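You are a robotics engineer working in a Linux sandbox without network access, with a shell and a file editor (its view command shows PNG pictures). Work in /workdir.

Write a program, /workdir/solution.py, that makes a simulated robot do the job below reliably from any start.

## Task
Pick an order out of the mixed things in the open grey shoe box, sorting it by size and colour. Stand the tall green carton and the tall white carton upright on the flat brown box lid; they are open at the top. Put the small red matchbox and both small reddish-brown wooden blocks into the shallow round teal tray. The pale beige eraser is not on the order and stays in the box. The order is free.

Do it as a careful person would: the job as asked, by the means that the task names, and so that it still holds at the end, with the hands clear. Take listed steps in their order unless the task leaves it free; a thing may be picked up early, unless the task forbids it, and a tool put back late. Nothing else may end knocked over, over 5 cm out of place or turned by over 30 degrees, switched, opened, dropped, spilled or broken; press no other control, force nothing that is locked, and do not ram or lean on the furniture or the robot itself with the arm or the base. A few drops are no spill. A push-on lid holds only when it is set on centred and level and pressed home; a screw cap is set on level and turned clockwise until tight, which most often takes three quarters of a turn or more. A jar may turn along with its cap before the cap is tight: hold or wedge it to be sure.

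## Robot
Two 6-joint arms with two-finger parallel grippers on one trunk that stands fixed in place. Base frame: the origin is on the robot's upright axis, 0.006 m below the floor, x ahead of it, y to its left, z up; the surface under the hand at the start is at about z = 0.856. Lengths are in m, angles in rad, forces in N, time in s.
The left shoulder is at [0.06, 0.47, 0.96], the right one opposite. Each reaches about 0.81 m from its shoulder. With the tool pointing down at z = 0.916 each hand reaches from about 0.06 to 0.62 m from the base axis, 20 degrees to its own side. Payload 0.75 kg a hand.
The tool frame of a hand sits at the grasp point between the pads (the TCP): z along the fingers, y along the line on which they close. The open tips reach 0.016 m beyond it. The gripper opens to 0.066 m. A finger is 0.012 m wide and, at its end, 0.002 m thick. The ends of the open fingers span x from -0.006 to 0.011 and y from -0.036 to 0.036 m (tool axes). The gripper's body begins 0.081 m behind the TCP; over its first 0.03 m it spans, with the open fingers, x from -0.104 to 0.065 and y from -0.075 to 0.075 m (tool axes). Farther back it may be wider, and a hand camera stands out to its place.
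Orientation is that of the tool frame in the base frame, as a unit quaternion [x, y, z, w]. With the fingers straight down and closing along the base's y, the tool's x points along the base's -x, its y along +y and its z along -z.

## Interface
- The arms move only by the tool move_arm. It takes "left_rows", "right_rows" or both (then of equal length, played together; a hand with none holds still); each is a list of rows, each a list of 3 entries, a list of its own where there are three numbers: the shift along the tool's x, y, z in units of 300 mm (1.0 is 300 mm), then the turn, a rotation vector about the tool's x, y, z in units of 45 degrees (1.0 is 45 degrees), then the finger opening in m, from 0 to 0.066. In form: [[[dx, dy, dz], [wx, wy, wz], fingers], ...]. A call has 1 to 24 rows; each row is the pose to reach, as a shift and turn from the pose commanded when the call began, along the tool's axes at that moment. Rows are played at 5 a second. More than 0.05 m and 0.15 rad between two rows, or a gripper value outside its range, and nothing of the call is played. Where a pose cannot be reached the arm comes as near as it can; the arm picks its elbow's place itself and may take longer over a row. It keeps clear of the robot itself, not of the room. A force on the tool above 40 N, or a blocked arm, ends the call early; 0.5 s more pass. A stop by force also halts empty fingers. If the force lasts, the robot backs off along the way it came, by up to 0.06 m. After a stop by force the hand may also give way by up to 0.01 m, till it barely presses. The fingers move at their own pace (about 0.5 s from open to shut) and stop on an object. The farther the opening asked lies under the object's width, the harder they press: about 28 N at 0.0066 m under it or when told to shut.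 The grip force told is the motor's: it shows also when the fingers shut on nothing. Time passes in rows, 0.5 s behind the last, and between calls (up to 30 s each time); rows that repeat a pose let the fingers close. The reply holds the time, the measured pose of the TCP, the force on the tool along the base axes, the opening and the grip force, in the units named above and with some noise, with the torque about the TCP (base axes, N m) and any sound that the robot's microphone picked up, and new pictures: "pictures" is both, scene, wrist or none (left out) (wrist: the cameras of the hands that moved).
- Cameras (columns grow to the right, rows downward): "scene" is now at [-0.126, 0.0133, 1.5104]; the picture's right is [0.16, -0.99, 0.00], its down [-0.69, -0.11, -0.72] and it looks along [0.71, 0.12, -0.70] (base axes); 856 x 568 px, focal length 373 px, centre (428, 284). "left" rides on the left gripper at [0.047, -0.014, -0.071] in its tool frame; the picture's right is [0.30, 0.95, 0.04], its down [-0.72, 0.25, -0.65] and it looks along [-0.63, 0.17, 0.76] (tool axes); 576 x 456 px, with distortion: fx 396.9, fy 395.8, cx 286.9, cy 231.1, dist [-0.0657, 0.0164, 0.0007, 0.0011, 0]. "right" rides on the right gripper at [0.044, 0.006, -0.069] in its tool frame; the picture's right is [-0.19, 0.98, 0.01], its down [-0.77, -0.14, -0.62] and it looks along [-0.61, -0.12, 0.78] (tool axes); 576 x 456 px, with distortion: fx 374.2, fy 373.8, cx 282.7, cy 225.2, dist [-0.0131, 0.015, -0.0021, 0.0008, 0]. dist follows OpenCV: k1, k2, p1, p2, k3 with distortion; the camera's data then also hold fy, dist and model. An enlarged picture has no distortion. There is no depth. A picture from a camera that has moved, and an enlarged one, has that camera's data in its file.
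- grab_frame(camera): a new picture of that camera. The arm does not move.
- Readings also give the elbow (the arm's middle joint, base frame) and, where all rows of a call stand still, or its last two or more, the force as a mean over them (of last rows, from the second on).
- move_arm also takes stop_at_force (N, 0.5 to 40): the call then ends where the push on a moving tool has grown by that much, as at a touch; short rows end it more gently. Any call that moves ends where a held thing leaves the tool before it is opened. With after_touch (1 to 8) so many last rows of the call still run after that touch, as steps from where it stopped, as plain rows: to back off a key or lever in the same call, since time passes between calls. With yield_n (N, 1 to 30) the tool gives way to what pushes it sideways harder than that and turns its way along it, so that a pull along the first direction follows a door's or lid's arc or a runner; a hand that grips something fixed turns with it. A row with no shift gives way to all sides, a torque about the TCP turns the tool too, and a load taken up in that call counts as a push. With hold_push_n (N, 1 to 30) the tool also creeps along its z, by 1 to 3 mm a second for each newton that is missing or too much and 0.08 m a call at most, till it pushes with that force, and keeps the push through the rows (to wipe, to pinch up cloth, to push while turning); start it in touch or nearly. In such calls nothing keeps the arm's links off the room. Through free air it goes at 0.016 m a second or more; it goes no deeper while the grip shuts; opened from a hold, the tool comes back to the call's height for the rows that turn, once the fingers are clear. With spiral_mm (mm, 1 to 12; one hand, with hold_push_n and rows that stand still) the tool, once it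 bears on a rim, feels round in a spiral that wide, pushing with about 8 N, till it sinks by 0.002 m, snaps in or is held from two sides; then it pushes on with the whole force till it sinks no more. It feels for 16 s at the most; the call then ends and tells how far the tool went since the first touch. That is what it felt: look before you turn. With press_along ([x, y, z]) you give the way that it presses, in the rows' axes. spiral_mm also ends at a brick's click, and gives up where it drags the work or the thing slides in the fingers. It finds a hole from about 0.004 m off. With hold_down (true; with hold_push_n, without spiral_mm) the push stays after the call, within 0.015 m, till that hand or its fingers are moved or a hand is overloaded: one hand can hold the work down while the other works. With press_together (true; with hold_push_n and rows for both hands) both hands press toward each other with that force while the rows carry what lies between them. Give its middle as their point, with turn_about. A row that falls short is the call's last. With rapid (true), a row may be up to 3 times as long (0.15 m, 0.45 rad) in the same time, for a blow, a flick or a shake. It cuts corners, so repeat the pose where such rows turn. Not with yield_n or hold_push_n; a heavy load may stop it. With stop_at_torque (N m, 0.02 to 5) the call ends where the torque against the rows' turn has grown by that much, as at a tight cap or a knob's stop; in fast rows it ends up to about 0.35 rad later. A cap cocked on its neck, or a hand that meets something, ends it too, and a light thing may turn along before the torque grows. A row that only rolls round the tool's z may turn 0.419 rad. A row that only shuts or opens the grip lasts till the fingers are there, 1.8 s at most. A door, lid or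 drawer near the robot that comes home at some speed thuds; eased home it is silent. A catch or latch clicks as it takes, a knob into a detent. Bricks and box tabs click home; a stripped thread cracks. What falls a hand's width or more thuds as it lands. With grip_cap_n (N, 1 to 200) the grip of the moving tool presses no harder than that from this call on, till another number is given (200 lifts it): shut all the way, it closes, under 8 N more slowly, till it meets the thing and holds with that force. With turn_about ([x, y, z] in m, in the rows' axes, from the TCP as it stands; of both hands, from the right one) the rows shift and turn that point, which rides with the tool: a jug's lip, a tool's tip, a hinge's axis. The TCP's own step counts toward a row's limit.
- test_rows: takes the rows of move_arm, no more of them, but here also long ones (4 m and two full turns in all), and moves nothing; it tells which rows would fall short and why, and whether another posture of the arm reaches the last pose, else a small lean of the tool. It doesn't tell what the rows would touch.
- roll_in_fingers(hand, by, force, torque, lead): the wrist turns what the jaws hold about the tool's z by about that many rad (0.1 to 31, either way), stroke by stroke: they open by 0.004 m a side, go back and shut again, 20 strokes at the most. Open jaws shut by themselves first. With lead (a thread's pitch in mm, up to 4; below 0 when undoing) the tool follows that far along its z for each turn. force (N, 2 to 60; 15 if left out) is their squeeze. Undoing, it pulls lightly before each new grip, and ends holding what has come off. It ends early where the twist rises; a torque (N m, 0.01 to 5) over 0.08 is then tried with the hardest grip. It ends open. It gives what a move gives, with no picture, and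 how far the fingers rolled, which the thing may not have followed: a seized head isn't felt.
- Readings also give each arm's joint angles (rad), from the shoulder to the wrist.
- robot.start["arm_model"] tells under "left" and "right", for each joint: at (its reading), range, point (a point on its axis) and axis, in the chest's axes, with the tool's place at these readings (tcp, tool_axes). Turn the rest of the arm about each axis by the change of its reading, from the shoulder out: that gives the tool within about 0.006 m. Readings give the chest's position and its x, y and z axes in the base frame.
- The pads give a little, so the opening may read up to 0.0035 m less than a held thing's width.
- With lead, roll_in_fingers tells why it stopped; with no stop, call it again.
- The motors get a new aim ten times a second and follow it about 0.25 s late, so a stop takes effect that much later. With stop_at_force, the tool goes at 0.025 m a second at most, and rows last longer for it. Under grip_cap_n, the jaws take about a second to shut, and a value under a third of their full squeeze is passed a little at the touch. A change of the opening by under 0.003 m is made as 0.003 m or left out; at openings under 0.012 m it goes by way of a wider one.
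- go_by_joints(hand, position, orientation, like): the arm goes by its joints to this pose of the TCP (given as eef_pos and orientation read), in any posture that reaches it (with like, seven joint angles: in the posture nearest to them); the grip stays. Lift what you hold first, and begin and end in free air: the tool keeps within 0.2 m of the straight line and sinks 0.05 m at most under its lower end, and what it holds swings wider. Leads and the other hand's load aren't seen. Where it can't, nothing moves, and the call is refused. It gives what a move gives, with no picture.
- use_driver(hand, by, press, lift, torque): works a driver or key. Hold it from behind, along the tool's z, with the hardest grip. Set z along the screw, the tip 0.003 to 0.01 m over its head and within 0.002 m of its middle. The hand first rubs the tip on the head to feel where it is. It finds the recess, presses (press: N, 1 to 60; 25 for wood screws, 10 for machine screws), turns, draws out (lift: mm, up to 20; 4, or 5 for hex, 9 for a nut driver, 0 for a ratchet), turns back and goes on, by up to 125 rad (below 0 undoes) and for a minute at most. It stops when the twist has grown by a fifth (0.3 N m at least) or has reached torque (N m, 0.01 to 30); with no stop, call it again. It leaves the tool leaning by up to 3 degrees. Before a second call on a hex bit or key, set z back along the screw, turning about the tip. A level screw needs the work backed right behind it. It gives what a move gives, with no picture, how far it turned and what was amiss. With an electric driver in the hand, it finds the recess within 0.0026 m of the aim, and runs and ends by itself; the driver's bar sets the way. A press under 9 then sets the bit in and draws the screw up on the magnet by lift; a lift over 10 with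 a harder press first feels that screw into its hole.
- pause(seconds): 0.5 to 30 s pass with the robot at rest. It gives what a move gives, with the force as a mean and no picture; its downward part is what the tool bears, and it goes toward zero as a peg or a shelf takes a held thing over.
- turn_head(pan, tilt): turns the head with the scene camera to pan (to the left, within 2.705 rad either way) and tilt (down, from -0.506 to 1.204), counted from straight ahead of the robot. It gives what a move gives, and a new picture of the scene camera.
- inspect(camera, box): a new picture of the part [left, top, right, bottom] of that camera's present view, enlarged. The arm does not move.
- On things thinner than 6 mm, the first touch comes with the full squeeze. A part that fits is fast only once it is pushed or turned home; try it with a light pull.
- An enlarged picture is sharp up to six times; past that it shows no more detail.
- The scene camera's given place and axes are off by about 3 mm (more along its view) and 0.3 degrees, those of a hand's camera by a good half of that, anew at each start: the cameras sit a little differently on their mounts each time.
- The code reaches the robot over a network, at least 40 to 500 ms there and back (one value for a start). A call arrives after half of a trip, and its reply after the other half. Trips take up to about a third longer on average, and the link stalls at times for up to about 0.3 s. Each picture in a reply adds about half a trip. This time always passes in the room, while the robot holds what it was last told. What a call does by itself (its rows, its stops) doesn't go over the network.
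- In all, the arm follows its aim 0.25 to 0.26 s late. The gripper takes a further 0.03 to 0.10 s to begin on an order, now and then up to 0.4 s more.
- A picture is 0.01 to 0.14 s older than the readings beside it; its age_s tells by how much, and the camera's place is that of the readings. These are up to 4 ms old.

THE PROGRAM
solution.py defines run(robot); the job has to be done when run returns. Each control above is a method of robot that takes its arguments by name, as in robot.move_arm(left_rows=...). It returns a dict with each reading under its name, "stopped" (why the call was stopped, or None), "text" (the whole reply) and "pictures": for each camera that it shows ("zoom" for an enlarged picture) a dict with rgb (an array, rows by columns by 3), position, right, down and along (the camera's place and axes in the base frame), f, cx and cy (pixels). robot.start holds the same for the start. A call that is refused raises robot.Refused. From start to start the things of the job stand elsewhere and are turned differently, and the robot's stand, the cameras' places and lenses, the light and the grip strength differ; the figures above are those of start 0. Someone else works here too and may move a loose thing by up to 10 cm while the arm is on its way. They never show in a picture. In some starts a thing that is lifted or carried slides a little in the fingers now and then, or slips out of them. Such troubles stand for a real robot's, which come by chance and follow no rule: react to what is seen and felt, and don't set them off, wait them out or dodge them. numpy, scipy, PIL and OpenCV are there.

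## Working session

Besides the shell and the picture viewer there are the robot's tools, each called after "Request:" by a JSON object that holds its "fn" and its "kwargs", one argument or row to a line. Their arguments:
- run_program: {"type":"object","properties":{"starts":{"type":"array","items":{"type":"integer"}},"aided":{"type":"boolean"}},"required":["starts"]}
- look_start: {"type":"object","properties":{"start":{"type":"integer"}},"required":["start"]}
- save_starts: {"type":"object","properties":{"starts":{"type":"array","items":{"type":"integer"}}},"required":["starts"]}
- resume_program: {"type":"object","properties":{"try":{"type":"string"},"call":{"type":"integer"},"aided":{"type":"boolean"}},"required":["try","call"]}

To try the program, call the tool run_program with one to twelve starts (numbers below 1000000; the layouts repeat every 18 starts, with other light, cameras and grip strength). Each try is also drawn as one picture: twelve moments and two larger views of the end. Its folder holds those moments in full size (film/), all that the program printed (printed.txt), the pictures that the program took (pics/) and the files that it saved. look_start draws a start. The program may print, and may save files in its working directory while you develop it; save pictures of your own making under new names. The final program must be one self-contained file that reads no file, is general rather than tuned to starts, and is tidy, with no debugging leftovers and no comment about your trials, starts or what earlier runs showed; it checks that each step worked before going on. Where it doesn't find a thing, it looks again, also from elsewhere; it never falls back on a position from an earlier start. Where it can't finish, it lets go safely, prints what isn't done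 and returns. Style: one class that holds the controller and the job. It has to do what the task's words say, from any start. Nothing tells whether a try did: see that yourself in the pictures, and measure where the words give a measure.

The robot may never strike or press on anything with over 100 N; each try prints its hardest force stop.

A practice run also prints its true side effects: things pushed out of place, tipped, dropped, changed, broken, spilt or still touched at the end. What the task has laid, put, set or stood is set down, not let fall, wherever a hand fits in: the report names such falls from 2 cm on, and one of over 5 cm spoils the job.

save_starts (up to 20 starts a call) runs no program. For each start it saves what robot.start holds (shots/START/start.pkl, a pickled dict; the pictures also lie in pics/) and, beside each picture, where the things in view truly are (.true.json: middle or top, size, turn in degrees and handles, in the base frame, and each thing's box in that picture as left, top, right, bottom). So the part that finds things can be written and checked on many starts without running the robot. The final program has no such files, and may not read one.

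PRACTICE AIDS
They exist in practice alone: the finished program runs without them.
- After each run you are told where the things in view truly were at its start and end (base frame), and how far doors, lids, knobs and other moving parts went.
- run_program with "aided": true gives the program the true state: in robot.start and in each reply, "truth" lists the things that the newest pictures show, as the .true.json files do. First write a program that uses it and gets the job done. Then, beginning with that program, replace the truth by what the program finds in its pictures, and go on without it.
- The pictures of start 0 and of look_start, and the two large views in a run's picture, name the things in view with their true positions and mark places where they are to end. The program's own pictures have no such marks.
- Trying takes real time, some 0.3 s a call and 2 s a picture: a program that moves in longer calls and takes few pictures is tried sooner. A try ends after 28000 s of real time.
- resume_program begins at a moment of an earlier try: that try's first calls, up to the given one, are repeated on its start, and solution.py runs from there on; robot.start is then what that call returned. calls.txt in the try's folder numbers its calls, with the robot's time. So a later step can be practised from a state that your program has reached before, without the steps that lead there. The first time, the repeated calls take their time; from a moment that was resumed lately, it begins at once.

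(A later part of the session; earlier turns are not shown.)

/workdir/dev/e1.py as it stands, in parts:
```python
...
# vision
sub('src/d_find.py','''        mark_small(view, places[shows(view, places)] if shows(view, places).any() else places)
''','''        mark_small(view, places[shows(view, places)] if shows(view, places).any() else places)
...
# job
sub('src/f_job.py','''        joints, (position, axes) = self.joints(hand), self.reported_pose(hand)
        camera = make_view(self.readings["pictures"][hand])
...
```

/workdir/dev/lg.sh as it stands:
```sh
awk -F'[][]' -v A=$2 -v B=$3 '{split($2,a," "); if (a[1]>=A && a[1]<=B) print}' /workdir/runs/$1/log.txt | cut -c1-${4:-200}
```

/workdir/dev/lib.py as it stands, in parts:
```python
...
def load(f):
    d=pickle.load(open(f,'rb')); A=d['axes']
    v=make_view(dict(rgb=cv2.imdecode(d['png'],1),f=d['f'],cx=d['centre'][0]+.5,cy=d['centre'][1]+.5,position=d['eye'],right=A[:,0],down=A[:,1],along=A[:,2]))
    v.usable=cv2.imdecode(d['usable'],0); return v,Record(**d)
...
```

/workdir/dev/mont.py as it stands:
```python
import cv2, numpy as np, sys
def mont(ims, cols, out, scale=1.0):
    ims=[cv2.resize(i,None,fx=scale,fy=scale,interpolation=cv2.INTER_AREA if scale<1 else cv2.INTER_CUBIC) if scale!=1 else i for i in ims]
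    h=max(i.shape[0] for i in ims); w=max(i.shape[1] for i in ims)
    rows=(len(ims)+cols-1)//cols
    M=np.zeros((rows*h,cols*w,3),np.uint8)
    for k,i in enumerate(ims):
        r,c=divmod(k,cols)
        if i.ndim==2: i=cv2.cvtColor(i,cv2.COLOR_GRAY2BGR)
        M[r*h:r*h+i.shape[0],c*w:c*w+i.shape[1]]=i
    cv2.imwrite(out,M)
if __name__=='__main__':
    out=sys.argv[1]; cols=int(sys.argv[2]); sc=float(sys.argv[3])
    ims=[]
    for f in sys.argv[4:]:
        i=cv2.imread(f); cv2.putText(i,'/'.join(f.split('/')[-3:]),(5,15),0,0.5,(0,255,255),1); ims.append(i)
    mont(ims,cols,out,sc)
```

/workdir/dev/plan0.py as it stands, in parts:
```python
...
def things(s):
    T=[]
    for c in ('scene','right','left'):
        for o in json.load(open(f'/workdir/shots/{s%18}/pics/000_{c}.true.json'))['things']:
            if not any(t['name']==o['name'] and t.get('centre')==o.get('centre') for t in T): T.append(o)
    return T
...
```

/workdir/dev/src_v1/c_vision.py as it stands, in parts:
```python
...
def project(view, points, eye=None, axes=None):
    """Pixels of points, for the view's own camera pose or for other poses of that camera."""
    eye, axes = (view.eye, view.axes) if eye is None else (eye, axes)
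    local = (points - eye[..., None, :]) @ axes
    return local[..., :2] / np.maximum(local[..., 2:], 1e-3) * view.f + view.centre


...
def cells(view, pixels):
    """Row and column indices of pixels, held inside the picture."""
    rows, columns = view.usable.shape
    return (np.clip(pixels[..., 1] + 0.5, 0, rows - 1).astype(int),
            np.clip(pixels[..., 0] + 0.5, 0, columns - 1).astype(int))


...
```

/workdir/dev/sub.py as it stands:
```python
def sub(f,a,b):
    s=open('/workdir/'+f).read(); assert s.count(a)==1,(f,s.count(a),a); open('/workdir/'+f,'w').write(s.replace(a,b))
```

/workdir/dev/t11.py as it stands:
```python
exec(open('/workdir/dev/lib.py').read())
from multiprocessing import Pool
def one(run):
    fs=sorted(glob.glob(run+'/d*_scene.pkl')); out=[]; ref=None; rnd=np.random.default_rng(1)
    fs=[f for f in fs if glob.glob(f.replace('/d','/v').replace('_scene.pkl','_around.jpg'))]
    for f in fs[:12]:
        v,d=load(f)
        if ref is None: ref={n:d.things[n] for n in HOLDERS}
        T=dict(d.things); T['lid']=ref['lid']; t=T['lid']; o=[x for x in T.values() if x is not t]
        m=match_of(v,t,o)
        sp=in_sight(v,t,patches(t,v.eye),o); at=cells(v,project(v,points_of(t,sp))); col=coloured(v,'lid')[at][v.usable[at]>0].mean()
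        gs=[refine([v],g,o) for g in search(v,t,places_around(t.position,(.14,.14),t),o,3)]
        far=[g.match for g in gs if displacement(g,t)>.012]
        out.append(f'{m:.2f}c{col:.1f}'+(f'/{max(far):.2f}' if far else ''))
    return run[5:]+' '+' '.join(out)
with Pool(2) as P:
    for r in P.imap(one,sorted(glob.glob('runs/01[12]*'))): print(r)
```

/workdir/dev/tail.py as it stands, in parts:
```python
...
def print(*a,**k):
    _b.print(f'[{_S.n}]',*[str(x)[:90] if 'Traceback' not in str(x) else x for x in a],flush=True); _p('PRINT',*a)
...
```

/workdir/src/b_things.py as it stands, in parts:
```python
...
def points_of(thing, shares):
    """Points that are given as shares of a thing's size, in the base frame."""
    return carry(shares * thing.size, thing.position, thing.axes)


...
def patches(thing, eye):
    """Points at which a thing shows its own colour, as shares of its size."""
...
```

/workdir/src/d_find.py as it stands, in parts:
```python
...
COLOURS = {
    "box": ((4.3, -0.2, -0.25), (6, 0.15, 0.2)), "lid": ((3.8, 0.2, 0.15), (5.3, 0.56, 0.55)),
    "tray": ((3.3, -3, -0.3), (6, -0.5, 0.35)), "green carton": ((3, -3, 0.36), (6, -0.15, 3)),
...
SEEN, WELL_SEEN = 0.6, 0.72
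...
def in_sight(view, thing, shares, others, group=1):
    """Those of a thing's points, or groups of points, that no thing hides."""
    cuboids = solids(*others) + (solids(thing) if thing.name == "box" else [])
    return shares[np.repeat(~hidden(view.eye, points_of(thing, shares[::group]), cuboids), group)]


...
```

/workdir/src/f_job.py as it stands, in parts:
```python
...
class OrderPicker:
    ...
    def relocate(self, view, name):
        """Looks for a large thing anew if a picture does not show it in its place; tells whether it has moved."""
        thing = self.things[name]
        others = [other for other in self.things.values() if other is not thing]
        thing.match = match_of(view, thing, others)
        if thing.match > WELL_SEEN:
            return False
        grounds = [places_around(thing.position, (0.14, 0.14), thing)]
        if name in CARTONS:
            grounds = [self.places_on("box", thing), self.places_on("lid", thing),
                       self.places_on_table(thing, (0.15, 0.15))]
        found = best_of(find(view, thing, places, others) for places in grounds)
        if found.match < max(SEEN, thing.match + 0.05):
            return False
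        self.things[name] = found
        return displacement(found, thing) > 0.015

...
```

```bash
cd /workdir && cat > dev/t12.py <<'E'
exec(open('/workdir/dev/lib.py').read())
np.set_printoptions(precision=2)
for run in sorted(glob.glob('runs/01[12]*')):
    fs=[f for f in sorted(glob.glob(run+'/d*_scene.pkl')) if glob.glob(f.replace('/d','/v').replace('_scene.pkl','_around.jpg'))]
    v,d=load(fs[0]); t=d.things['lid']; o=[x for x in d.things.values() if x is not t]
    sp=in_sight(v,t,patches(t,v.eye),o); at=cells(v,project(v,points_of(t,sp))); c=v.colour[at]; u=v.usable[at]>0
    print(run[5:],*[f'{n}{np.percentile(c[m&u],[10,90],axis=0).T.ravel()}' for n,m in (('top',sp[:,2]==1),('front',sp[:,0]<-.49),('side',abs(sp[:,1])>.49)) if (m&u).sum()>2])
E
python3 dev/t12.py
```

```text
011_start11 top[4.4  4.66 0.37 0.41 0.25 0.3 ] front[4.19 4.68 0.38 0.42 0.26 0.32] side[3.9  4.16 0.39 0.44 0.3  0.39]
011_start13 top[4.58 4.69 0.29 0.33 0.32 0.36] front[4.42 4.95 0.2  0.29 0.23 0.33] side[3.65 4.07 0.18 0.31 0.21 0.36]
011_start16 top[4.28 4.57 0.38 0.43 0.37 0.41] front[4.04 4.59 0.34 0.41 0.34 0.43] side[3.62 4.03 0.39 0.47 0.39 0.55]
011_start2 top[4.28 4.53 0.3  0.32 0.36 0.43] front[4.03 4.42 0.42 0.45 0.81 1.09] side[3.74 4.11 0.31 0.35 0.41 0.5 ]
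011_start3 top[4.47 4.67 0.33 0.37 0.25 0.29] front[4.06 4.77 0.29 0.37 0.22 0.32] side[3.51 3.91 0.35 0.41 0.26 0.33]
011_start5 top[4.41 4.71 0.26 0.3  0.24 0.29] front[4.15 4.86 0.22 0.31 0.19 0.3 ] side[3.71 4.11 0.24 0.31 0.18 0.27]
011_start6 top[4.3  4.57 0.33 0.38 0.31 0.35] front[3.99 4.69 0.34 0.41 0.3  0.41] side[3.76 4.02 0.34 0.42 0.33 0.45]
011_start7 top[4.66 4.85 0.35 0.39 0.3  0.35] front[4.42 4.84 0.33 0.39 0.3  0.36] side[3.63 4.2  0.37 0.44 0.36 0.47]
012_start13 top[4.5  4.64 0.28 0.33 0.31 0.36] front[4.34 4.94 0.21 0.27 0.23 0.32] side[3.56 4.06 0.19 0.34 0.23 0.4 ]
012_start17 top[4.28 4.57 0.38 0.41 0.33 0.38] front[3.95 4.52 0.39 0.43 0.36 0.42] side[3.79 4.03 0.42 0.49 0.4  0.52]
012_start2 top[4.29 4.5  0.29 0.32 0.37 0.43] front[4.08 4.59 0.29 0.35 0.38 0.45] side[3.87 4.24 0.29 0.36 0.37 0.49]
012_start3 top[4.47 4.67 0.33 0.36 0.25 0.3 ] front[4.07 4.78 0.29 0.37 0.22 0.32] side[3.51 4.   0.35 0.41 0.27 0.33]
012_start7 top[4.51 4.84 0.36 0.39 0.31 0.35] front[4.35 4.81 0.33 0.39 0.3  0.38] side[3.66 4.2  0.37 0.44 0.35 0.46]
```

```bash
cd /workdir && cat > dev/e5.py <<'E'
import sys; sys.path.insert(0,'dev')
from sub import sub
sub('src/d_find.py','"lid": ((3.8, 0.2, 0.15), (5.3, 0.56, 0.55))','"lid": ((3.3, 0.16, 0.13), (5.3, 0.56, 0.6))')
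sub('src/f_job.py','max(SEEN, thing.match + 0.05)','max(SEEN, thing.match + 0.08)')
E
python3 dev/e5.py; OMP_NUM_THREADS=1 OPENBLAS_NUM_THREADS=1 python3 dev/t11.py | cut -c1-170; bash dev/build.sh
```

```text
011_start11 0.87c1.0/0.60 0.89c1.0/0.68 0.88c1.0/0.67 0.88c1.0/0.67 0.84c1.0/0.69 0.89c1.0/0.74 0.90c1.0/0.75 0.90c1.0/0.77 0.89c1.0/0.76 0.88c1.0/0.75 0.89c1.0/0.75 0.89
011_start13 0.87c1.0/0.57 0.85c0.9/0.57 0.86c1.0/0.60 0.80c0.9/0.62 0.84c1.0/0.65 0.83c1.0/0.65 0.83c1.0/0.64 0.73c0.8/0.58 0.81c0.9/0.65 0.79c0.9/0.66 0.80c0.9/0.67 0.80
011_start16 0.83c1.0/0.66 0.84c1.0/0.76 0.84c1.0/0.59 0.86c1.0/0.66 0.83c1.0/0.68 0.83c0.9/0.61 0.85c1.0/0.60 0.85c1.0/0.62 0.85c1.0/0.59 0.85c1.0/0.60 0.84c0.9/0.67 0.86
011_start2 0.67c0.7/0.84 0.67c0.7/0.84 0.67c0.7/0.83 0.67c0.7/0.82
011_start3 0.86c1.0/0.61 0.87c1.0/0.71
011_start5 0.85c1.0/0.60 0.85c1.0/0.64 0.83c1.0/0.71 0.83c1.0/0.72 0.84c1.0/0.70 0.84c1.0/0.78 0.85c1.0/0.78 0.84c1.0/0.63 0.85c1.0/0.62 0.88c1.0/0.64 0.87c1.0/0.64
011_start6 0.84c1.0/0.58 0.83c1.0/0.61 0.82c1.0/0.58 0.84c1.0/0.63 0.83c1.0/0.69 0.82c1.0/0.60 0.82c1.0/0.60 0.81c1.0/0.58 0.82c1.0/0.68 0.81c1.0/0.59 0.81c1.0/0.57 0.83c
011_start7 0.92c1.0/0.62 0.86c1.0/0.62 0.91c1.0/0.82
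012_start13 0.87c1.0/0.56 0.85c1.0/0.60 0.86c1.0/0.58 0.83c0.9/0.67 0.83c1.0/0.64 0.87c1.0/0.66 0.85c1.0/0.65 0.85c1.0/0.65 0.85c1.0/0.66 0.77c0.8/0.60 0.77c0.8/0.60 0.77
012_start17 0.84c1.0/0.62 0.78c1.0/0.67 0.84c1.0/0.74 0.84c0.9/0.62 0.81c1.0/0.59 0.88c1.0/0.74 0.88c1.0/0.74 0.89c1.0/0.74 0.88c1.0/0.75 0.88c1.0/0.74 0.81c0.9/0.53 0.79
012_start2 0.85c1.0/0.56 0.79c1.0/0.59 0.85c1.0/0.60 0.83c1.0/0.58 0.81c1.0/0.65 0.86c1.0/0.68 0.80c1.0/0.61 0.71c0.9/0.69 0.72c0.8/0.68 0.79c1.0/0.73 0.79c1.0/0.73 0.79c
012_start3 0.82c1.0/0.54 0.85c1.0/0.57 0.86c1.0/0.59 0.88c1.0/0.64 0.87c1.0/0.62 0.87c1.0/0.63 0.87c1.0/0.72 0.88c1.0/0.64 0.87c1.0/0.64 0.87c1.0/0.72 0.87c1.0/0.63 0.87c
012_start7 0.87c1.0/0.62 0.85c1.0/0.61 0.92c1.0/0.64 0.81c1.0/0.71 0.79c1.0/0.72 0.86c1.0/0.69 0.88c1.0/0.65 0.83c1.0/0.68 0.86c1.0/0.69 0.86c1.0/0.67 0.86c1.0/0.68 0.86c
1548 solution.py
```

Request:
{"fn": "run_program", "kwargs": {
  "starts": [71,57,56,65,68,58]
}}

```text
start 71: the program ran to its end; ended at 396 s after 182 calls; force stops 1, the hardest at 44 N; side effects: none; picture: runs/014_start71/film.png
truly, at the start (base frame, m): pasta box middle [0.347, -0.057, 0.956], turned -20.0 degrees; box lid middle [0.349, 0.164, 0.872], turned -92.0 degrees; fragrant rice box middle [0.349, -0.139, 0.95], turned 178.0 degrees; teal lid top [0.327, -0.471, 0.858], turned -112.0 degrees; cedar block middle [0.409, -0.224, 0.869], turned 70.0 degrees; cedar block middle [0.346, -0.211, 0.869], turned -150.0 degrees; suede eraser middle [0.383, -0.293, 0.868], turned -92.0 degrees; tub lid middle [0.327, -0.471, 0.865], turned -112.0 degrees; serving spoon middle [0.529, -0.54, 0.921], turned -90.0 degrees; shoe box middle [0.342, -0.171, 0.915], turned -92.0 degrees;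 drinking glass middle [0.614, -0.448, 0.91], turned -92.0 degrees; steel bowl middle [0.611, -0.569, 0.981], turned -92.0 degrees; wooden stirring paddle middle [0.616, -0.497, 0.92], turned -92.0 degrees; lace end middle [0.624, -0.259, 0.911]; shoe tongue middle [0.65, -0.241, 0.948], turned to -1.1 degrees (shut 0.0, open 60.0); lace end middle [0.682, -0.368, 0.911]
truly, at the end (base frame, m): pasta box middle [0.354, 0.217, 0.986], turned -21.0 degrees; box lid middle [0.349, 0.164, 0.872], turned -92.0 degrees; fragrant rice box middle [0.347, 0.08, 0.981], turned -152.0 degrees; matchbox middle [0.302, -0.428, 0.865], turned -123.0 degrees; teal lid top [0.32, -0.462, 0.858], turned -113.0 degrees; cedar block middle [0.303, -0.497, 0.869], turned 144.0 degrees; cedar block middle [0.367, -0.466, 0.869], turned -135.0 degrees; tub lid middle [0.32, -0.462, 0.865], turned -113.0 degrees; serving spoon middle [0.529, -0.54, 0.921], turned -90.0 degrees; steel bowl middle [0.611, -0.569, 0.981], turned -92.0 degrees; suede eraser middle [0.383, -0.292, 0.868], turned -92.0 degrees; table spoon middle [0.544, -0.522, 0.878], turned -93.0 degrees; plastic tumbler middle [0.613, -0.569, 0.937], turned -92.0 degrees; fork middle [0.556, -0.515, 0.876], turned 89.0 degrees; drinking glass middle [0.614, -0.448, 0.91], turned -92.0 degrees; wooden stirring paddle middle [0.616, -0.497, 0.92], turned -92.0 degrees
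truly, parts that move: shoe tongue turns from 0 (shut) to 60 (open) degrees: -1.1 at the start, -1.1 to -0.3 on the way, -1.1 at the end; shoe tongue turns from 0 (shut) to 60 (open) degrees: -1.1 at the start, -1.1 to -1.1 on the way, -1.1 at the end; shoe tongue turns from 0 (shut) to 60 (open) degrees: -1.1 at the start, -1.1 to -1.1 on the way, -1.1 at the end; right table drawer slides from 0 (shut) to 320 (open) mm: 0 at the start, 0 to 0 on the way, 0 at the end; left table drawer slides from 0 (shut) to 320 (open) mm: 0 at the start, 0 to 0 on the way, 0 at the end; right eyelet flap turns from 0 (shut) to 95 (open) degrees: -0.4 at the start, -0.4 to -0.4 on the way, -0.4 at the end; left eyelet flap turns from 0 (shut) to 95 (open) degrees: -0.5 at the start, -0.5 to -0.5 on the way, -0.5 at the end; shoe tongue turns from 0 (shut) to 60 (open) degrees: -0.3 at the start, -0.3 to -0.3 on the way, -0.3 at the end
[144] Setback: the right arm stopped: stopped in row 5 (right hand): the force on the tool passed its lim
[182] The order is complete.

start 57: the program ran to its end; ended at 503 s after 208 calls; force stops 0; side effects: none; picture: runs/014_start57/film.png
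truly, at the start (base frame, m): pasta box middle [0.373, -0.011, 0.962], turned 167.0 degrees; box lid middle [0.396, 0.206, 0.875], turned -95.0 degrees; fragrant rice box middle [0.363, -0.098, 0.947], turned 165.0 degrees; matchbox middle [0.381, -0.192, 0.868], turned -11.0 degrees; teal lid top [0.338, -0.46, 0.861], turned -51.0 degrees; cedar block middle [0.445, -0.167, 0.87], turned -83.0 degrees; cedar block middle [0.317, -0.175, 0.87], turned -105.0 degrees; shoe box middle [0.374, -0.131, 0.917], turned -93.0 degrees; suede eraser middle [0.412, -0.253, 0.871], turned -93.0 degrees; tub lid middle [0.338, -0.46, 0.867], turned -51.0 degrees; left table drawer middle [0.442, 0.044, 0.757], slid to 0.0 (shut 0.0, open 0.32); lace end middle [0.654, -0.224, 0.913]; shoe tongue middle [0.68, -0.206, 0.951], turned to -1.1 degrees (shut 0.0, open 60.0); left sneaker's shoelace middle [0.654, -0.06, 0.885]; drinking glass middle [0.64, -0.413, 0.912], turned -93.0 degrees; lace end middle [0.702, -0.168, 0.91]
truly, at the end (base frame, m): pasta box middle [0.4, 0.262, 0.993], turned 167.0 degrees; box lid middle [0.397, 0.206, 0.875], turned -94.0 degrees; fragrant rice box middle [0.39, 0.145, 0.978], turned 180.0 degrees; matchbox middle [0.383, -0.461, 0.868], turned -26.0 degrees; teal lid top [0.334, -0.454, 0.861], turned -52.0 degrees; cedar block middle [0.321, -0.496, 0.87], turned -23.0 degrees; cedar block middle [0.318, -0.427, 0.87], turned -120.0 degrees; tub lid middle [0.334, -0.454, 0.867], turned -52.0 degrees; serving spoon middle [0.553, -0.503, 0.923], turned -91.0 degrees; steel bowl middle [0.635, -0.534, 0.983], turned -93.0 degrees; suede eraser middle [0.419, -0.244, 0.871], turned -94.0 degrees; mesh scourer middle [0.557, -0.629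, 0.902]; drinking glass middle [0.64, -0.413, 0.912], turned -93.0 degrees; wooden stirring paddle middle [0.641, -0.462, 0.923], turned -93.0 degrees; plastic salad plate middle [0.702, -0.579, 0.973], turned -93.0 degrees; right table drawer middle [0.41, -0.557, 0.757], slid to 0.0 (shut 0.0, open 0.32)
truly, parts that move: left table drawer slides from 0 (shut) to 320 (open) mm: 0 at the start, 0 to 0 on the way, 0 at the end; shoe tongue turns from 0 (shut) to 60 (open) degrees: -1.1 at the start, -1.1 to 0.1 on the way, -1.1 at the end; right table drawer slides from 0 (shut) to 320 (open) mm: 0 at the start, 0 to 0 on the way, 0 at the end; shoe tongue turns from 0 (shut) to 60 (open) degrees: -1.1 at the start, -1.1 to -1.1 on the way, -1.1 at the end; right eyelet flap turns from 0 (shut) to 95 (open) degrees: -0.4 at the start, -0.4 to -0.4 on the way, -0.4 at the end; shoe tongue turns from 0 (shut) to 60 (open) degrees: -0.3 at the start, -0.3 to -0.3 on the way, -0.3 at the end; shoe tongue turns from 0 (shut) to 60 (open) degrees: -1.1 at the start, -1.1 to -1.1 on the way, -1.1 at the end; left eyelet flap turns from 0 (shut) to 95 (open) degrees: -0.5 at the start, -0.5 to -0.5 on the way, -0.5 at the end
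[208] The order is complete.

start 56: the program ran to its end; ended at 500 s after 219 calls; force stops 0; side effects: none; picture: runs/014_start56/film.png
truly, at the start (base frame, m): pasta box middle [0.363, -0.01, 0.936], turned 176.0 degrees; box lid middle [0.351, 0.206, 0.859], turned -87.0 degrees; fragrant rice box middle [0.376, -0.092, 0.935], turned -178.0 degrees; matchbox middle [0.377, -0.19, 0.852], turned -63.0 degrees; teal lid top [0.38, -0.483, 0.845], turned -68.0 degrees; cedar block middle [0.444, -0.174, 0.855], turned 94.0 degrees; cedar block middle [0.318, -0.171, 0.855], turned 92.0 degrees; suede eraser middle [0.422, -0.247, 0.855], turned -87.0 degrees; tub lid middle [0.38, -0.483, 0.851], turned -68.0 degrees; shoe box middle [0.371, -0.129, 0.901], turned -87.0 degrees; serving spoon middle [0.587, -0.481, 0.907], turned -85.0 degrees; drinking glass middle [0.664, -0.383, 0.896], turned -87.0 degrees; steel bowl middle [0.671, -0.504, 0.967], turned -87.0 degrees; wooden stirring paddle middle [0.67, -0.432, 0.907], turned -87.0 degrees; lace end middle [0.659, -0.194, 0.897]; left table drawer middle [0.422, 0.052, 0.74], slid to 0.0 (shut 0.0, open 0.32)
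truly, at the end (base frame, m): pasta box middle [0.344, 0.262, 0.967], turned 176.0 degrees; box lid middle [0.351, 0.206, 0.859], turned -87.0 degrees; fragrant rice box middle [0.357, 0.149, 0.966], turned -179.0 degrees; matchbox middle [0.416, -0.482, 0.852], turned -55.0 degrees; teal lid top [0.38, -0.483, 0.845], turned -68.0 degrees; cedar block middle [0.361, -0.449, 0.855], turned 64.0 degrees; cedar block middle [0.356, -0.522, 0.855], turned 121.0 degrees; tub lid middle [0.38, -0.483, 0.851], turned -68.0 degrees; serving spoon middle [0.587, -0.481, 0.907], turned -85.0 degrees; steel bowl middle [0.671, -0.504, 0.967], turned -87.0 degrees; suede eraser middle [0.423, -0.245, 0.855], turned -88.0 degrees; table spoon middle [0.601, -0.462, 0.864], turned -88.0 degrees; mesh scourer middle [0.602, -0.606, 0.886]; fork middle [0.612, -0.454, 0.863], turned 93.0 degrees; drinking glass middle [0.664, -0.383, 0.896], turned -87.0 degrees; wooden stirring paddle middle [0.67, -0.432, 0.907], turned -87.0 degrees
truly, parts that move: left table drawer slides from 0 (shut) to 320 (open) mm: 0 at the start, 0 to 0 on the way, 0 at the end; shoe tongue turns from 0 (shut) to 60 (open) degrees: -1.1 at the start, -1.1 to 0.1 on the way, -1.1 at the end; right eyelet flap turns from 0 (shut) to 95 (open) degrees: -0.4 at the start, -0.4 to -0.4 on the way, -0.4 at the end; shoe tongue turns from 0 (shut) to 60 (open) degrees: -1.1 at the start, -1.1 to -1.1 on the way, -1.1 at the end; shoe tongue turns from 0 (shut) to 60 (open) degrees: -0.2 at the start, -0.2 to -0.2 on the way, -0.2 at the end; shoe tongue turns from 0 (shut) to 60 (open) degrees: -1.1 at the start, -1.1 to -1.1 on the way, -1.1 at the end; shoe tongue turns from 0 (shut) to 60 (open) degrees: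 0.1 at the start, 0.1 to 0.1 on the way, 0.1 at the end; shoe tongue turns from 0 (shut) to 60 (open) degrees: 0 at the start, 0 to 0 on the way, 0 at the end
[126] Setback: the right arm stopped: stopped in row 7 (right hand): the held thing left the tool; the co
[219] The order is complete.

start 65: the program ran to its end; ended at 479 s after 204 calls; force stops 0; side effects: none; picture: runs/014_start65/film.png
truly, at the start (base frame, m): pasta box middle [0.368, -0.018, 0.948], turned 2.0 degrees; box lid middle [0.354, 0.204, 0.871], turned -86.0 degrees; fragrant rice box middle [0.394, -0.1, 0.945], turned -160.0 degrees; matchbox middle [0.331, -0.193, 0.864], turned -82.0 degrees; teal lid top [0.364, -0.43, 0.857], turned 88.0 degrees; cedar block middle [0.446, -0.173, 0.868], turned 165.0 degrees; cedar block middle [0.38, -0.18, 0.868], turned -95.0 degrees; tub lid middle [0.364, -0.43, 0.864], turned 88.0 degrees; shoe box middle [0.383, -0.13, 0.913], turned -86.0 degrees; suede eraser middle [0.436, -0.247, 0.867], turned -86.0 degrees; serving spoon middle [0.607, -0.477, 0.92], turned -84.0 degrees; left table drawer middle [0.429, 0.052, 0.753], slid to 0.0 (shut 0.0, open 0.32); drinking glass middle [0.682, -0.377, 0.908], turned -86.0 degrees; steel bowl middle [0.693, -0.497, 0.979], turned -86.0 degrees; wooden stirring paddle middle [0.689, -0.425, 0.919], turned -86.0 degrees; lace end middle [0.673, -0.188, 0.91]
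truly, at the end (base frame, m): pasta box middle [0.349, 0.257, 0.978], turned 2.0 degrees; box lid middle [0.354, 0.203, 0.871], turned -86.0 degrees; fragrant rice box middle [0.362, 0.144, 0.976], turned -175.0 degrees; matchbox middle [0.352, -0.475, 0.864], turned -157.0 degrees; teal lid top [0.365, -0.433, 0.857], turned 87.0 degrees; cedar block middle [0.418, -0.437, 0.868], turned 164.0 degrees; cedar block middle [0.352, -0.402, 0.868], turned -95.0 degrees; tub lid middle [0.365, -0.433, 0.864], turned 87.0 degrees; serving spoon middle [0.607, -0.477, 0.92], turned -84.0 degrees; suede eraser middle [0.444, -0.239, 0.867], turned -85.0 degrees; steel bowl middle [0.693, -0.497, 0.979], turned -86.0 degrees; table spoon middle [0.621, -0.458, 0.876], turned -87.0 degrees; mesh scourer middle [0.626, -0.602, 0.898]; fork middle [0.632, -0.449, 0.875], turned 95.0 degrees; plastic tumbler middle [0.695, -0.497, 0.936], turned -86.0 degrees; lace end middle [0.689, 0.374, 0.925]
truly, parts that move: left table drawer slides from 0 (shut) to 320 (open) mm: 0 at the start, 0 to 0 on the way, 0 at the end; shoe tongue turns from 0 (shut) to 60 (open) degrees: -1.1 at the start, -1.1 to 0.1 on the way, -1.1 at the end; right eyelet flap turns from 0 (shut) to 95 (open) degrees: -0.6 at the start, -0.6 to -0.6 on the way, -0.6 at the end; shoe tongue turns from 0 (shut) to 60 (open) degrees: -1.1 at the start, -1.1 to -1.1 on the way, -1.1 at the end; shoe tongue turns from 0 (shut) to 60 (open) degrees: -0.3 at the start, -0.3 to -0.3 on the way, -0.3 at the end; shoe tongue turns from 0 (shut) to 60 (open) degrees: 0.1 at the start, 0.1 to 0.1 on the way, 0.1 at the end; shoe tongue turns from 0 (shut) to 60 (open) degrees: 0 at the start, 0 to 0 on the way,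 0 at the end; left eyelet flap turns from 0 (shut) to 95 (open) degrees: -0.6 at the start, -0.6 to -0.6 on the way, -0.6 at the end
[204] The order is complete.

start 68: the program ran to its end; ended at 588 s after 229 calls; force stops 0; side effects: none; picture: runs/014_start68/film.png
truly, at the start (base frame, m): pasta box middle [0.36, -0.016, 0.945], turned 167.0 degrees; box lid middle [0.384, 0.204, 0.863], turned -95.0 degrees; fragrant rice box middle [0.372, -0.099, 0.933], turned -2.0 degrees; matchbox middle [0.301, -0.163, 0.856], turned 72.0 degrees; teal lid top [0.327, -0.551, 0.849], turned 13.0 degrees; cedar block middle [0.436, -0.176, 0.859], turned -5.0 degrees; cedar block middle [0.374, -0.18, 0.859], turned -117.0 degrees; shoe box middle [0.361, -0.138, 0.905], turned -95.0 degrees; suede eraser middle [0.396, -0.262, 0.859], turned -94.0 degrees; left table drawer middle [0.433, 0.034, 0.744], slid to 0.0 (shut 0.0, open 0.32); left sneaker's shoelace middle [0.62, -0.075, 0.873]; lace end middle [0.639, -0.239, 0.901]; shoe tongue middle [0.665, -0.222, 0.938], turned to -1.1 degrees (shut 0.0, open 60.0); tub lid middle [0.327, -0.551, 0.855], turned 13.0 degrees
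truly, at the end (base frame, m): pasta box middle [0.395, 0.258, 0.976], turned 167.0 degrees; box lid middle [0.384, 0.204, 0.863], turned -95.0 degrees; fragrant rice box middle [0.381, 0.147, 0.964], turned -2.0 degrees; matchbox middle [0.323, -0.585, 0.856], turned -18.0 degrees; teal lid top [0.34, -0.546, 0.849], turned 11.0 degrees; cedar block middle [0.321, -0.515, 0.86], turned -54.0 degrees; cedar block middle [0.387, -0.553, 0.86], turned -134.0 degrees; serving spoon middle [0.531, -0.515, 0.911], turned -92.0 degrees; tub lid middle [0.34, -0.546, 0.855], turned 11.0 degrees; steel bowl middle [0.613, -0.548, 0.971], turned -94.0 degrees; suede eraser middle [0.396, -0.263, 0.859], turned -95.0 degrees; mesh scourer middle [0.532, -0.641, 0.89]; drinking glass middle [0.62, -0.427, 0.9], turned -95.0 degrees; wooden stirring paddle middle [0.62, -0.476, 0.911], turned -94.0 degrees; plastic salad plate middle [0.679, -0.595, 0.961], turned -94.0 degrees; plastic dinner plate middle [0.706, -0.597, 0.973], turned -94.0 degrees
truly, parts that move: left table drawer slides from 0 (shut) to 320 (open) mm: 0 at the start, 0 to 0 on the way, 0 at the end; shoe tongue turns from 0 (shut) to 60 (open) degrees: -1.1 at the start, -1.1 to 0.1 on the way, -1.1 at the end; shoe tongue turns from 0 (shut) to 60 (open) degrees: -1.1 at the start, -1.1 to -1.1 on the way, -1.1 at the end; shoe tongue turns from 0 (shut) to 60 (open) degrees: -1.1 at the start, -1.1 to -1.1 on the way, -1.1 at the end; right eyelet flap turns from 0 (shut) to 95 (open) degrees: -0.4 at the start, -0.4 to -0.4 on the way, -0.4 at the end; shoe tongue turns from 0 (shut) to 60 (open) degrees: -0.3 at the start, -0.3 to -0.3 on the way, -0.3 at the end; right table drawer slides from 0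 (shut) to 320 (open) mm: 0 at the start, 0 to 0 on the way, 0 at the end; shoe tongue turns from 0 (shut) to 60 (open) degrees: 0.1 at the start, 0.1 to 0.1 on the way, 0.1 at the end
[159] Setback: the right arm stopped: stopped in row 8 (right hand): the held thing left the tool; the co
[229] The order is complete.

start 58: the program ran to its end; ended at 477 s after 210 calls; force stops 0; side effects: none; picture: runs/014_start58/film.png
truly, at the start (base frame, m): pasta box middle [0.386, 0.029, 0.943], turned -166.0 degrees; box lid middle [0.377, 0.257, 0.86], turned -89.0 degrees; fragrant rice box middle [0.391, -0.041, 0.933], turned 15.0 degrees; matchbox middle [0.33, -0.124, 0.853], turned 146.0 degrees; teal lid top [0.362, -0.378, 0.846], turned 166.0 degrees; cedar block middle [0.448, -0.128, 0.855], turned 41.0 degrees; cedar block middle [0.394, -0.117, 0.855], turned -94.0 degrees; shoe box middle [0.389, -0.078, 0.902], turned -89.0 degrees; suede eraser middle [0.436, -0.197, 0.856], turned -89.0 degrees; left table drawer middle [0.444, 0.102, 0.742], slid to 0.0 (shut 0.0, open 0.32); tub lid middle [0.362, -0.378, 0.852], turned 166.0 degrees; left sneaker's shoelace middle [0.644, 0.017, 0.87]
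truly, at the end (base frame, m): pasta box middle [0.376, 0.315, 0.974], turned -167.0 degrees; box lid middle [0.377, 0.257, 0.86], turned -89.0 degrees; fragrant rice box middle [0.376, 0.198, 0.964], turned 15.0 degrees; matchbox middle [0.346, -0.414, 0.853], turned 86.0 degrees; teal lid top [0.372, -0.374, 0.846], turned 166.0 degrees; cedar block middle [0.349, -0.338, 0.855], turned 10.0 degrees; cedar block middle [0.406, -0.376, 0.855], turned -110.0 degrees; tub lid middle [0.372, -0.374, 0.852], turned 166.0 degrees; serving spoon middle [0.595, -0.435, 0.908], turned -87.0 degrees; steel bowl middle [0.679, -0.46, 0.968], turned -89.0 degrees; mesh scourer middle [0.608, -0.561, 0.887]; table spoon middle [0.61, -0.417, 0.865], turned -90.0 degrees; fork middle [0.621, -0.409, 0.864], turned 92.0 degrees; suede eraser middle [0.439, -0.19, 0.856], turned -89.0 degrees
truly, parts that move: left table drawer slides from 0 (shut) to 320 (open) mm: 0 at the start, 0 to 0 on the way, 0 at the end; shoe tongue turns from 0 (shut) to 60 (open) degrees: -1.1 at the start, -1.1 to 0.1 on the way, -1.1 at the end; right eyelet flap turns from 0 (shut) to 95 (open) degrees: -0.4 at the start, -0.4 to -0.4 on the way, -0.4 at the end; shoe tongue turns from 0 (shut) to 60 (open) degrees: -1.1 at the start, -1.1 to -1.1 on the way, -1.1 at the end; shoe tongue turns from 0 (shut) to 60 (open) degrees: -0.3 at the start, -0.3 to -0.3 on the way, -0.3 at the end; shoe tongue turns from 0 (shut) to 60 (open) degrees: -1.1 at the start, -1.1 to -1.1 on the way, -1.1 at the end; left eyelet flap turns from 0 (shut) to 95 (open) degrees: -0.5 at the start, -0.5 to -0.5 on the way, -0.5 at the end; shoe tongue turns from 0 (shut) to 60 (open) degrees: 0.1 at the start, 0.1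 to 0.1 on the way, 0.1 at the end
[210] The order is complete.
```

```bash
cd /workdir && bash dev/lg.sh 014_start56 110 140 170; echo; bash dev/lg.sh 014_start68 143 170 170; echo; bash dev/lg.sh 014_start71 128 160 170
```

```text
[110 256] anchor left [ 2  0 -7] 
[111 256] around False 0.87 0.81 0.81 0.73 0.77
[112 256] small:
[114 264]   align [-1  0  0  5  7 -5] 0.74
[114 264] small: matchbox[ 371 -183  848] y-63 s[55 31 14] m0.85 block[ 312 -162  848] y-88 s[51 30 20] m0.80 block[ 437 -168  848] y-86 s[51 31 20] m0.80
[114 264] small: eraser[ 414 -239  848] y-88 s[53 27 19] m0.69
[114 264] PLAN 0.3 right matchbox g0.3 w31/53 [-170    5    0] off[-3  0 18] back[-1  4 48] -> tray[ 414 -479  848] tw15
[117 283]   align [0 0 0 2 1 2] 0.85
[117 283] again matchbox[ 371 -182  849] y-63 s[55 31 14] m0.89 shift [1 1 1]
[118 285]   r [ 373 -177  907] lag [0 0 0] F [1 1 6] M 0.34 w 54
[119 286]   r [ 372 -178  900] lag [0 0 1] F [2 2 6] M 0.28 w 54
[120 288]   r [ 372 -178  890] lag [ 0  0 -1] F [2 2 5] M 0.31 w 54
[121 289]   r [ 371 -179  884] lag [ 0 -1  1] F [4 1 7] M 0.33 w 54
[122 291]   r [ 371 -179  875] lag [0 0 0] F [3 2 6] M 0.32 w 54
[123 292]   r [ 370 -179  867] lag [ 0  0 -1] F [3 2 6] M 0.27 w 54
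[124 295]   fingers right 0 0.0335 10.2
[125 297] TEXT ['stopped in row 7 (right hand): the held thing left the tool; the commanded pose is now the measured one'] [[0.75, 0.37, 1.63, -0.0, 1.18, -1.38]]
[126 298] anchor right [-2 -2 -9] 
[126 298] PRINT Setback: the right arm stopped: stopped in row 7 (right hand): the held thing left the tool; the commanded pose is now the measured one
[129 309] anchor right [ 2  0 -6] 
[130 309] around False 0.87 0.84 0.82 0.74 0.77
[131 309] small:
[133 316]   align [-2 -3  2 -2 -7  9] 0.76
[133 316] small: matchbox[ 366 -189  848] y-54 s[55 31 14] m0.84 block[ 313 -166  848] y-88 s[51 30 20] m0.81 block[ 438 -170  848] y-87 s[52 31 21] m0.77
[133 316] small: eraser[ 416 -243  848] y-87 s[54 28 20] m0.67
[133 316] PLAN 0.4 right matchbox g0.3 w31/53 [ 0  0 -8] off[ 2  0 17] back[ 0  0 49] -> tray[ 414 -479  848] tw0
[135 330]   align [ 0 -1  0 -3  3  1] 0.35
[135 330] again matchbox[ 368 -185  849] y-54 s[55 31 14] m0.87 shift [2 4 1]
[136 332]   r [ 369 -185  909] lag [0 1 1] F [ -9 -10   0] M -0.3 w 53
[137 333]   r [ 368 -185  900] lag [-1  1  1] F [2 2 6] M -0.32 w 53
[138 335]   r [ 368 -185  892] lag [-1  1  1] F [2 2 6] M -0.31 w 53
[139 337]   r [ 368 -185  884] lag [-1  1  1] F [2 2 6] M -0.34 w 53
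[140 338]   r [ 369 -186  875] lag [0 0 0] F [2 2 6] M -0.29 w 53

[144 370] anchor right [ 1  0 -5] 
[145 370] around False 0.79 0.77 0.80 0.84 0.78
[146 370] small: block[ 382 -554  850] y46 s[46 28 19] m0.83
[148 378]   align [-1 -2  1  5 -4  6] 0.62
[148 378] small: block[ 438 -173  851] y-5 s[46 28 19] m0.85 matchbox[ 302 -161  851] y73 s[52 29 14] m0.80
[148 378] small: eraser[ 398 -265  851] y86 s[54 27 20] m0.66
[148 378] PLAN 0.5 right block g0.2 w28/50 [  0   5 -24] off[-1 -1 20] back[-23  -4  50] -> tray[ 312 -586  850] tw0
[150 392]   align [0 0 0 0 0 0] 0.00
[150 392] again block[ 439 -171  851] y-4 s[46 28 19] m0.86 shift [1 2 0]
[151 394]   r [ 417 -175  913] lag [-1  0  0] F [-10  -9   1] M -0.27 w 49
[152 396]   r [ 421 -174  906] lag [-1  0  0] F [-9 -8  2] M -0.29 w 49
[153 398]   r [ 426 -173  897] lag [0 1 0] F [-10  -8   2] M -0.32 w 49
[154 400]   r [ 429 -172  890] lag [0 1 1] F [-8 -6  3] M -0.32 w 49
[155 402]   r [ 434 -173  881] lag [0 0 1] F [-9 -8  3] M -0.28 w 49
[156 404]   r [ 438 -172  872] lag [1 0 1] F [-8 -8  3] M -0.29 w 49
[157 406]   fingers right 0 0.0273 12.6
[158 410] TEXT ['stopped in row 8 (right hand): the held thing left the tool; the commanded pose is now the measured one'] [[0.76, 0.3, 1.78, -0.35, 0.73, 1.12]]
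[159 411] anchor right [ -3  -2 -12] 
[159 411] PRINT Setback: the right arm stopped: stopped in row 8 (right hand): the held thing left the tool; the commanded pose is now the measured one
[161 417] anchor right [ 2  0 -6] 
[162 417] around False 0.79 0.80 0.80 0.83 0.77
[163 417] small: block[ 381 -553  850] y46 s[47 28 19] m0.81
[165 425]   align [ 0  1 -1  1 -1  0] 0.64
[165 425] small: block[ 440 -169  851] y-8 s[46 28 19] m0.82 matchbox[ 303 -160  851] y72 s[52 29 14] m0.79
[165 425] small: eraser[ 399 -259  851] y85 s[54 28 20] m0.69
[165 425] PLAN 0.6 right block g0.3 w28/50 [180   5  32] off[-8  1 17] back[ 0  5 54] -> tray[ 312 -513  850] tw-45
[169 449]   align [0 0 0 0 0 0] 0.00
[169 449] again block[ 439 -167  852] y-7 s[46 28 19] m0.96 shift [-1  2  1]
[170 451]   r [ 432 -162  915] lag [0 0 1] F [1 1 7] M 0.3 w 50

[128 288]   fingers right 0 0.0488 9.3
[129 290]   r [ 285 -205  905] lag [-1  0 -3] F [ 0  0 -9] M -0.28 w 49
[130 292]   r [ 287 -204 1023] lag [ 1  0 -4] F [ 0  3 -8] M -0.16 w 49
[131 295]   r [ 301 -425 1025] lag [-1  1 -2] F [13  1  3] M 0.06 w 49
[132 295] around False 0.85 0.85 0.85 0.77 0.73
[133 298]   r [ 301 -427  909] lag [-1  0  0] F [1 2 6] M 0.2 w 49
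[134 298] around False 0.86 0.83 0.68 0.77 0.72
[135 301]   r [ 301 -426  891] lag [-1  1  0] F [0 1 6] M 0.25 w 49
[136 302]   r [ 301 -427  886] lag [-1  0  0] F [0 0 7] M 0.2 w 49
[137 304]   r [ 301 -426  881] lag [-1  0  0] F [0 1 6] M 0.22 w 49
[138 305]   r [ 301 -427  877] lag [0 0 1] F [ 1  1 11] M 0.36 w 49
[139 307]   r [ 301 -427  876] lag [-1  0  5] F [ 3 -2 28] M 0.54 w 49
[140 308] TEXT ['stopped in row 5 (right hand): the force on the tool passed its limit at 44 N (the readings are from after the stop); the commanded pose is now the measu
[141 309] anchor right [-2  0 -4] 
[143 312]   fingers right 0.066 0.0658 0.1
[144 314]   r [ 306 -429  921] lag [ 0  0 -3] F [  2   0 -10] M -0.24 w 66
[144 314] PRINT Setback: the right arm stopped: stopped in row 5 (right hand): the force on the tool passed its limit at 44 N (the readings are from after the stop); the 
[147 325] anchor right [ 2  0 -6] 
[148 325] around False 0.86 0.84 0.80 0.77 0.73
[149 325] small: matchbox[ 302 -429  861] y57 s[49 28 13] m0.91 block[ 366 -465  861] y46 s[49 30 20] m0.87
[151 333]   align [ 1  0 -1 -1  0  1] 0.61
[151 333] small: block[ 408 -221  861] y70 s[49 29 20] m0.84
[151 333] small: eraser[ 382 -290  861] y88 s[54 28 20] m0.76
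[151 333] PLAN 1.3 right block g0.7 w49/66 [-90  -5 -32] off[ 1  3 21] back[ 4 15 50] -> tray[ 302 -500  861] tw75
[153 342]   align [ 2  0  0  3 -2  1] 0.68
[153 342] again block[ 407 -218  861] y69 s[49 29 20] m0.77 shift [-2  3  0]
[154 344]   r [ 394 -209  923] lag [-1 -1 -1] F [-1 -3  3] M 0.07 w 66
[155 345]   r [ 396 -210  915] lag [-1  0  0] F [0 3 6] M -0.3 w 66
[156 347]   r [ 398 -211  907] lag [0 1 0] F [0 2 6] M -0.28 w 66
[157 348]   r [ 400 -213  898] lag [-1  0 -1] F [-3 -1  4] M 0.06 w 66
[158 350]   r [ 401 -214  891] lag [-1  1  0] F [-1  1  5] M -0.3 w 66
[159 352]   r [ 404 -216  882] lag [-1  1  0] F [0 3 6] M -0.25 w 66
[160 354]   fingers right 0 0.0499 9.8
```

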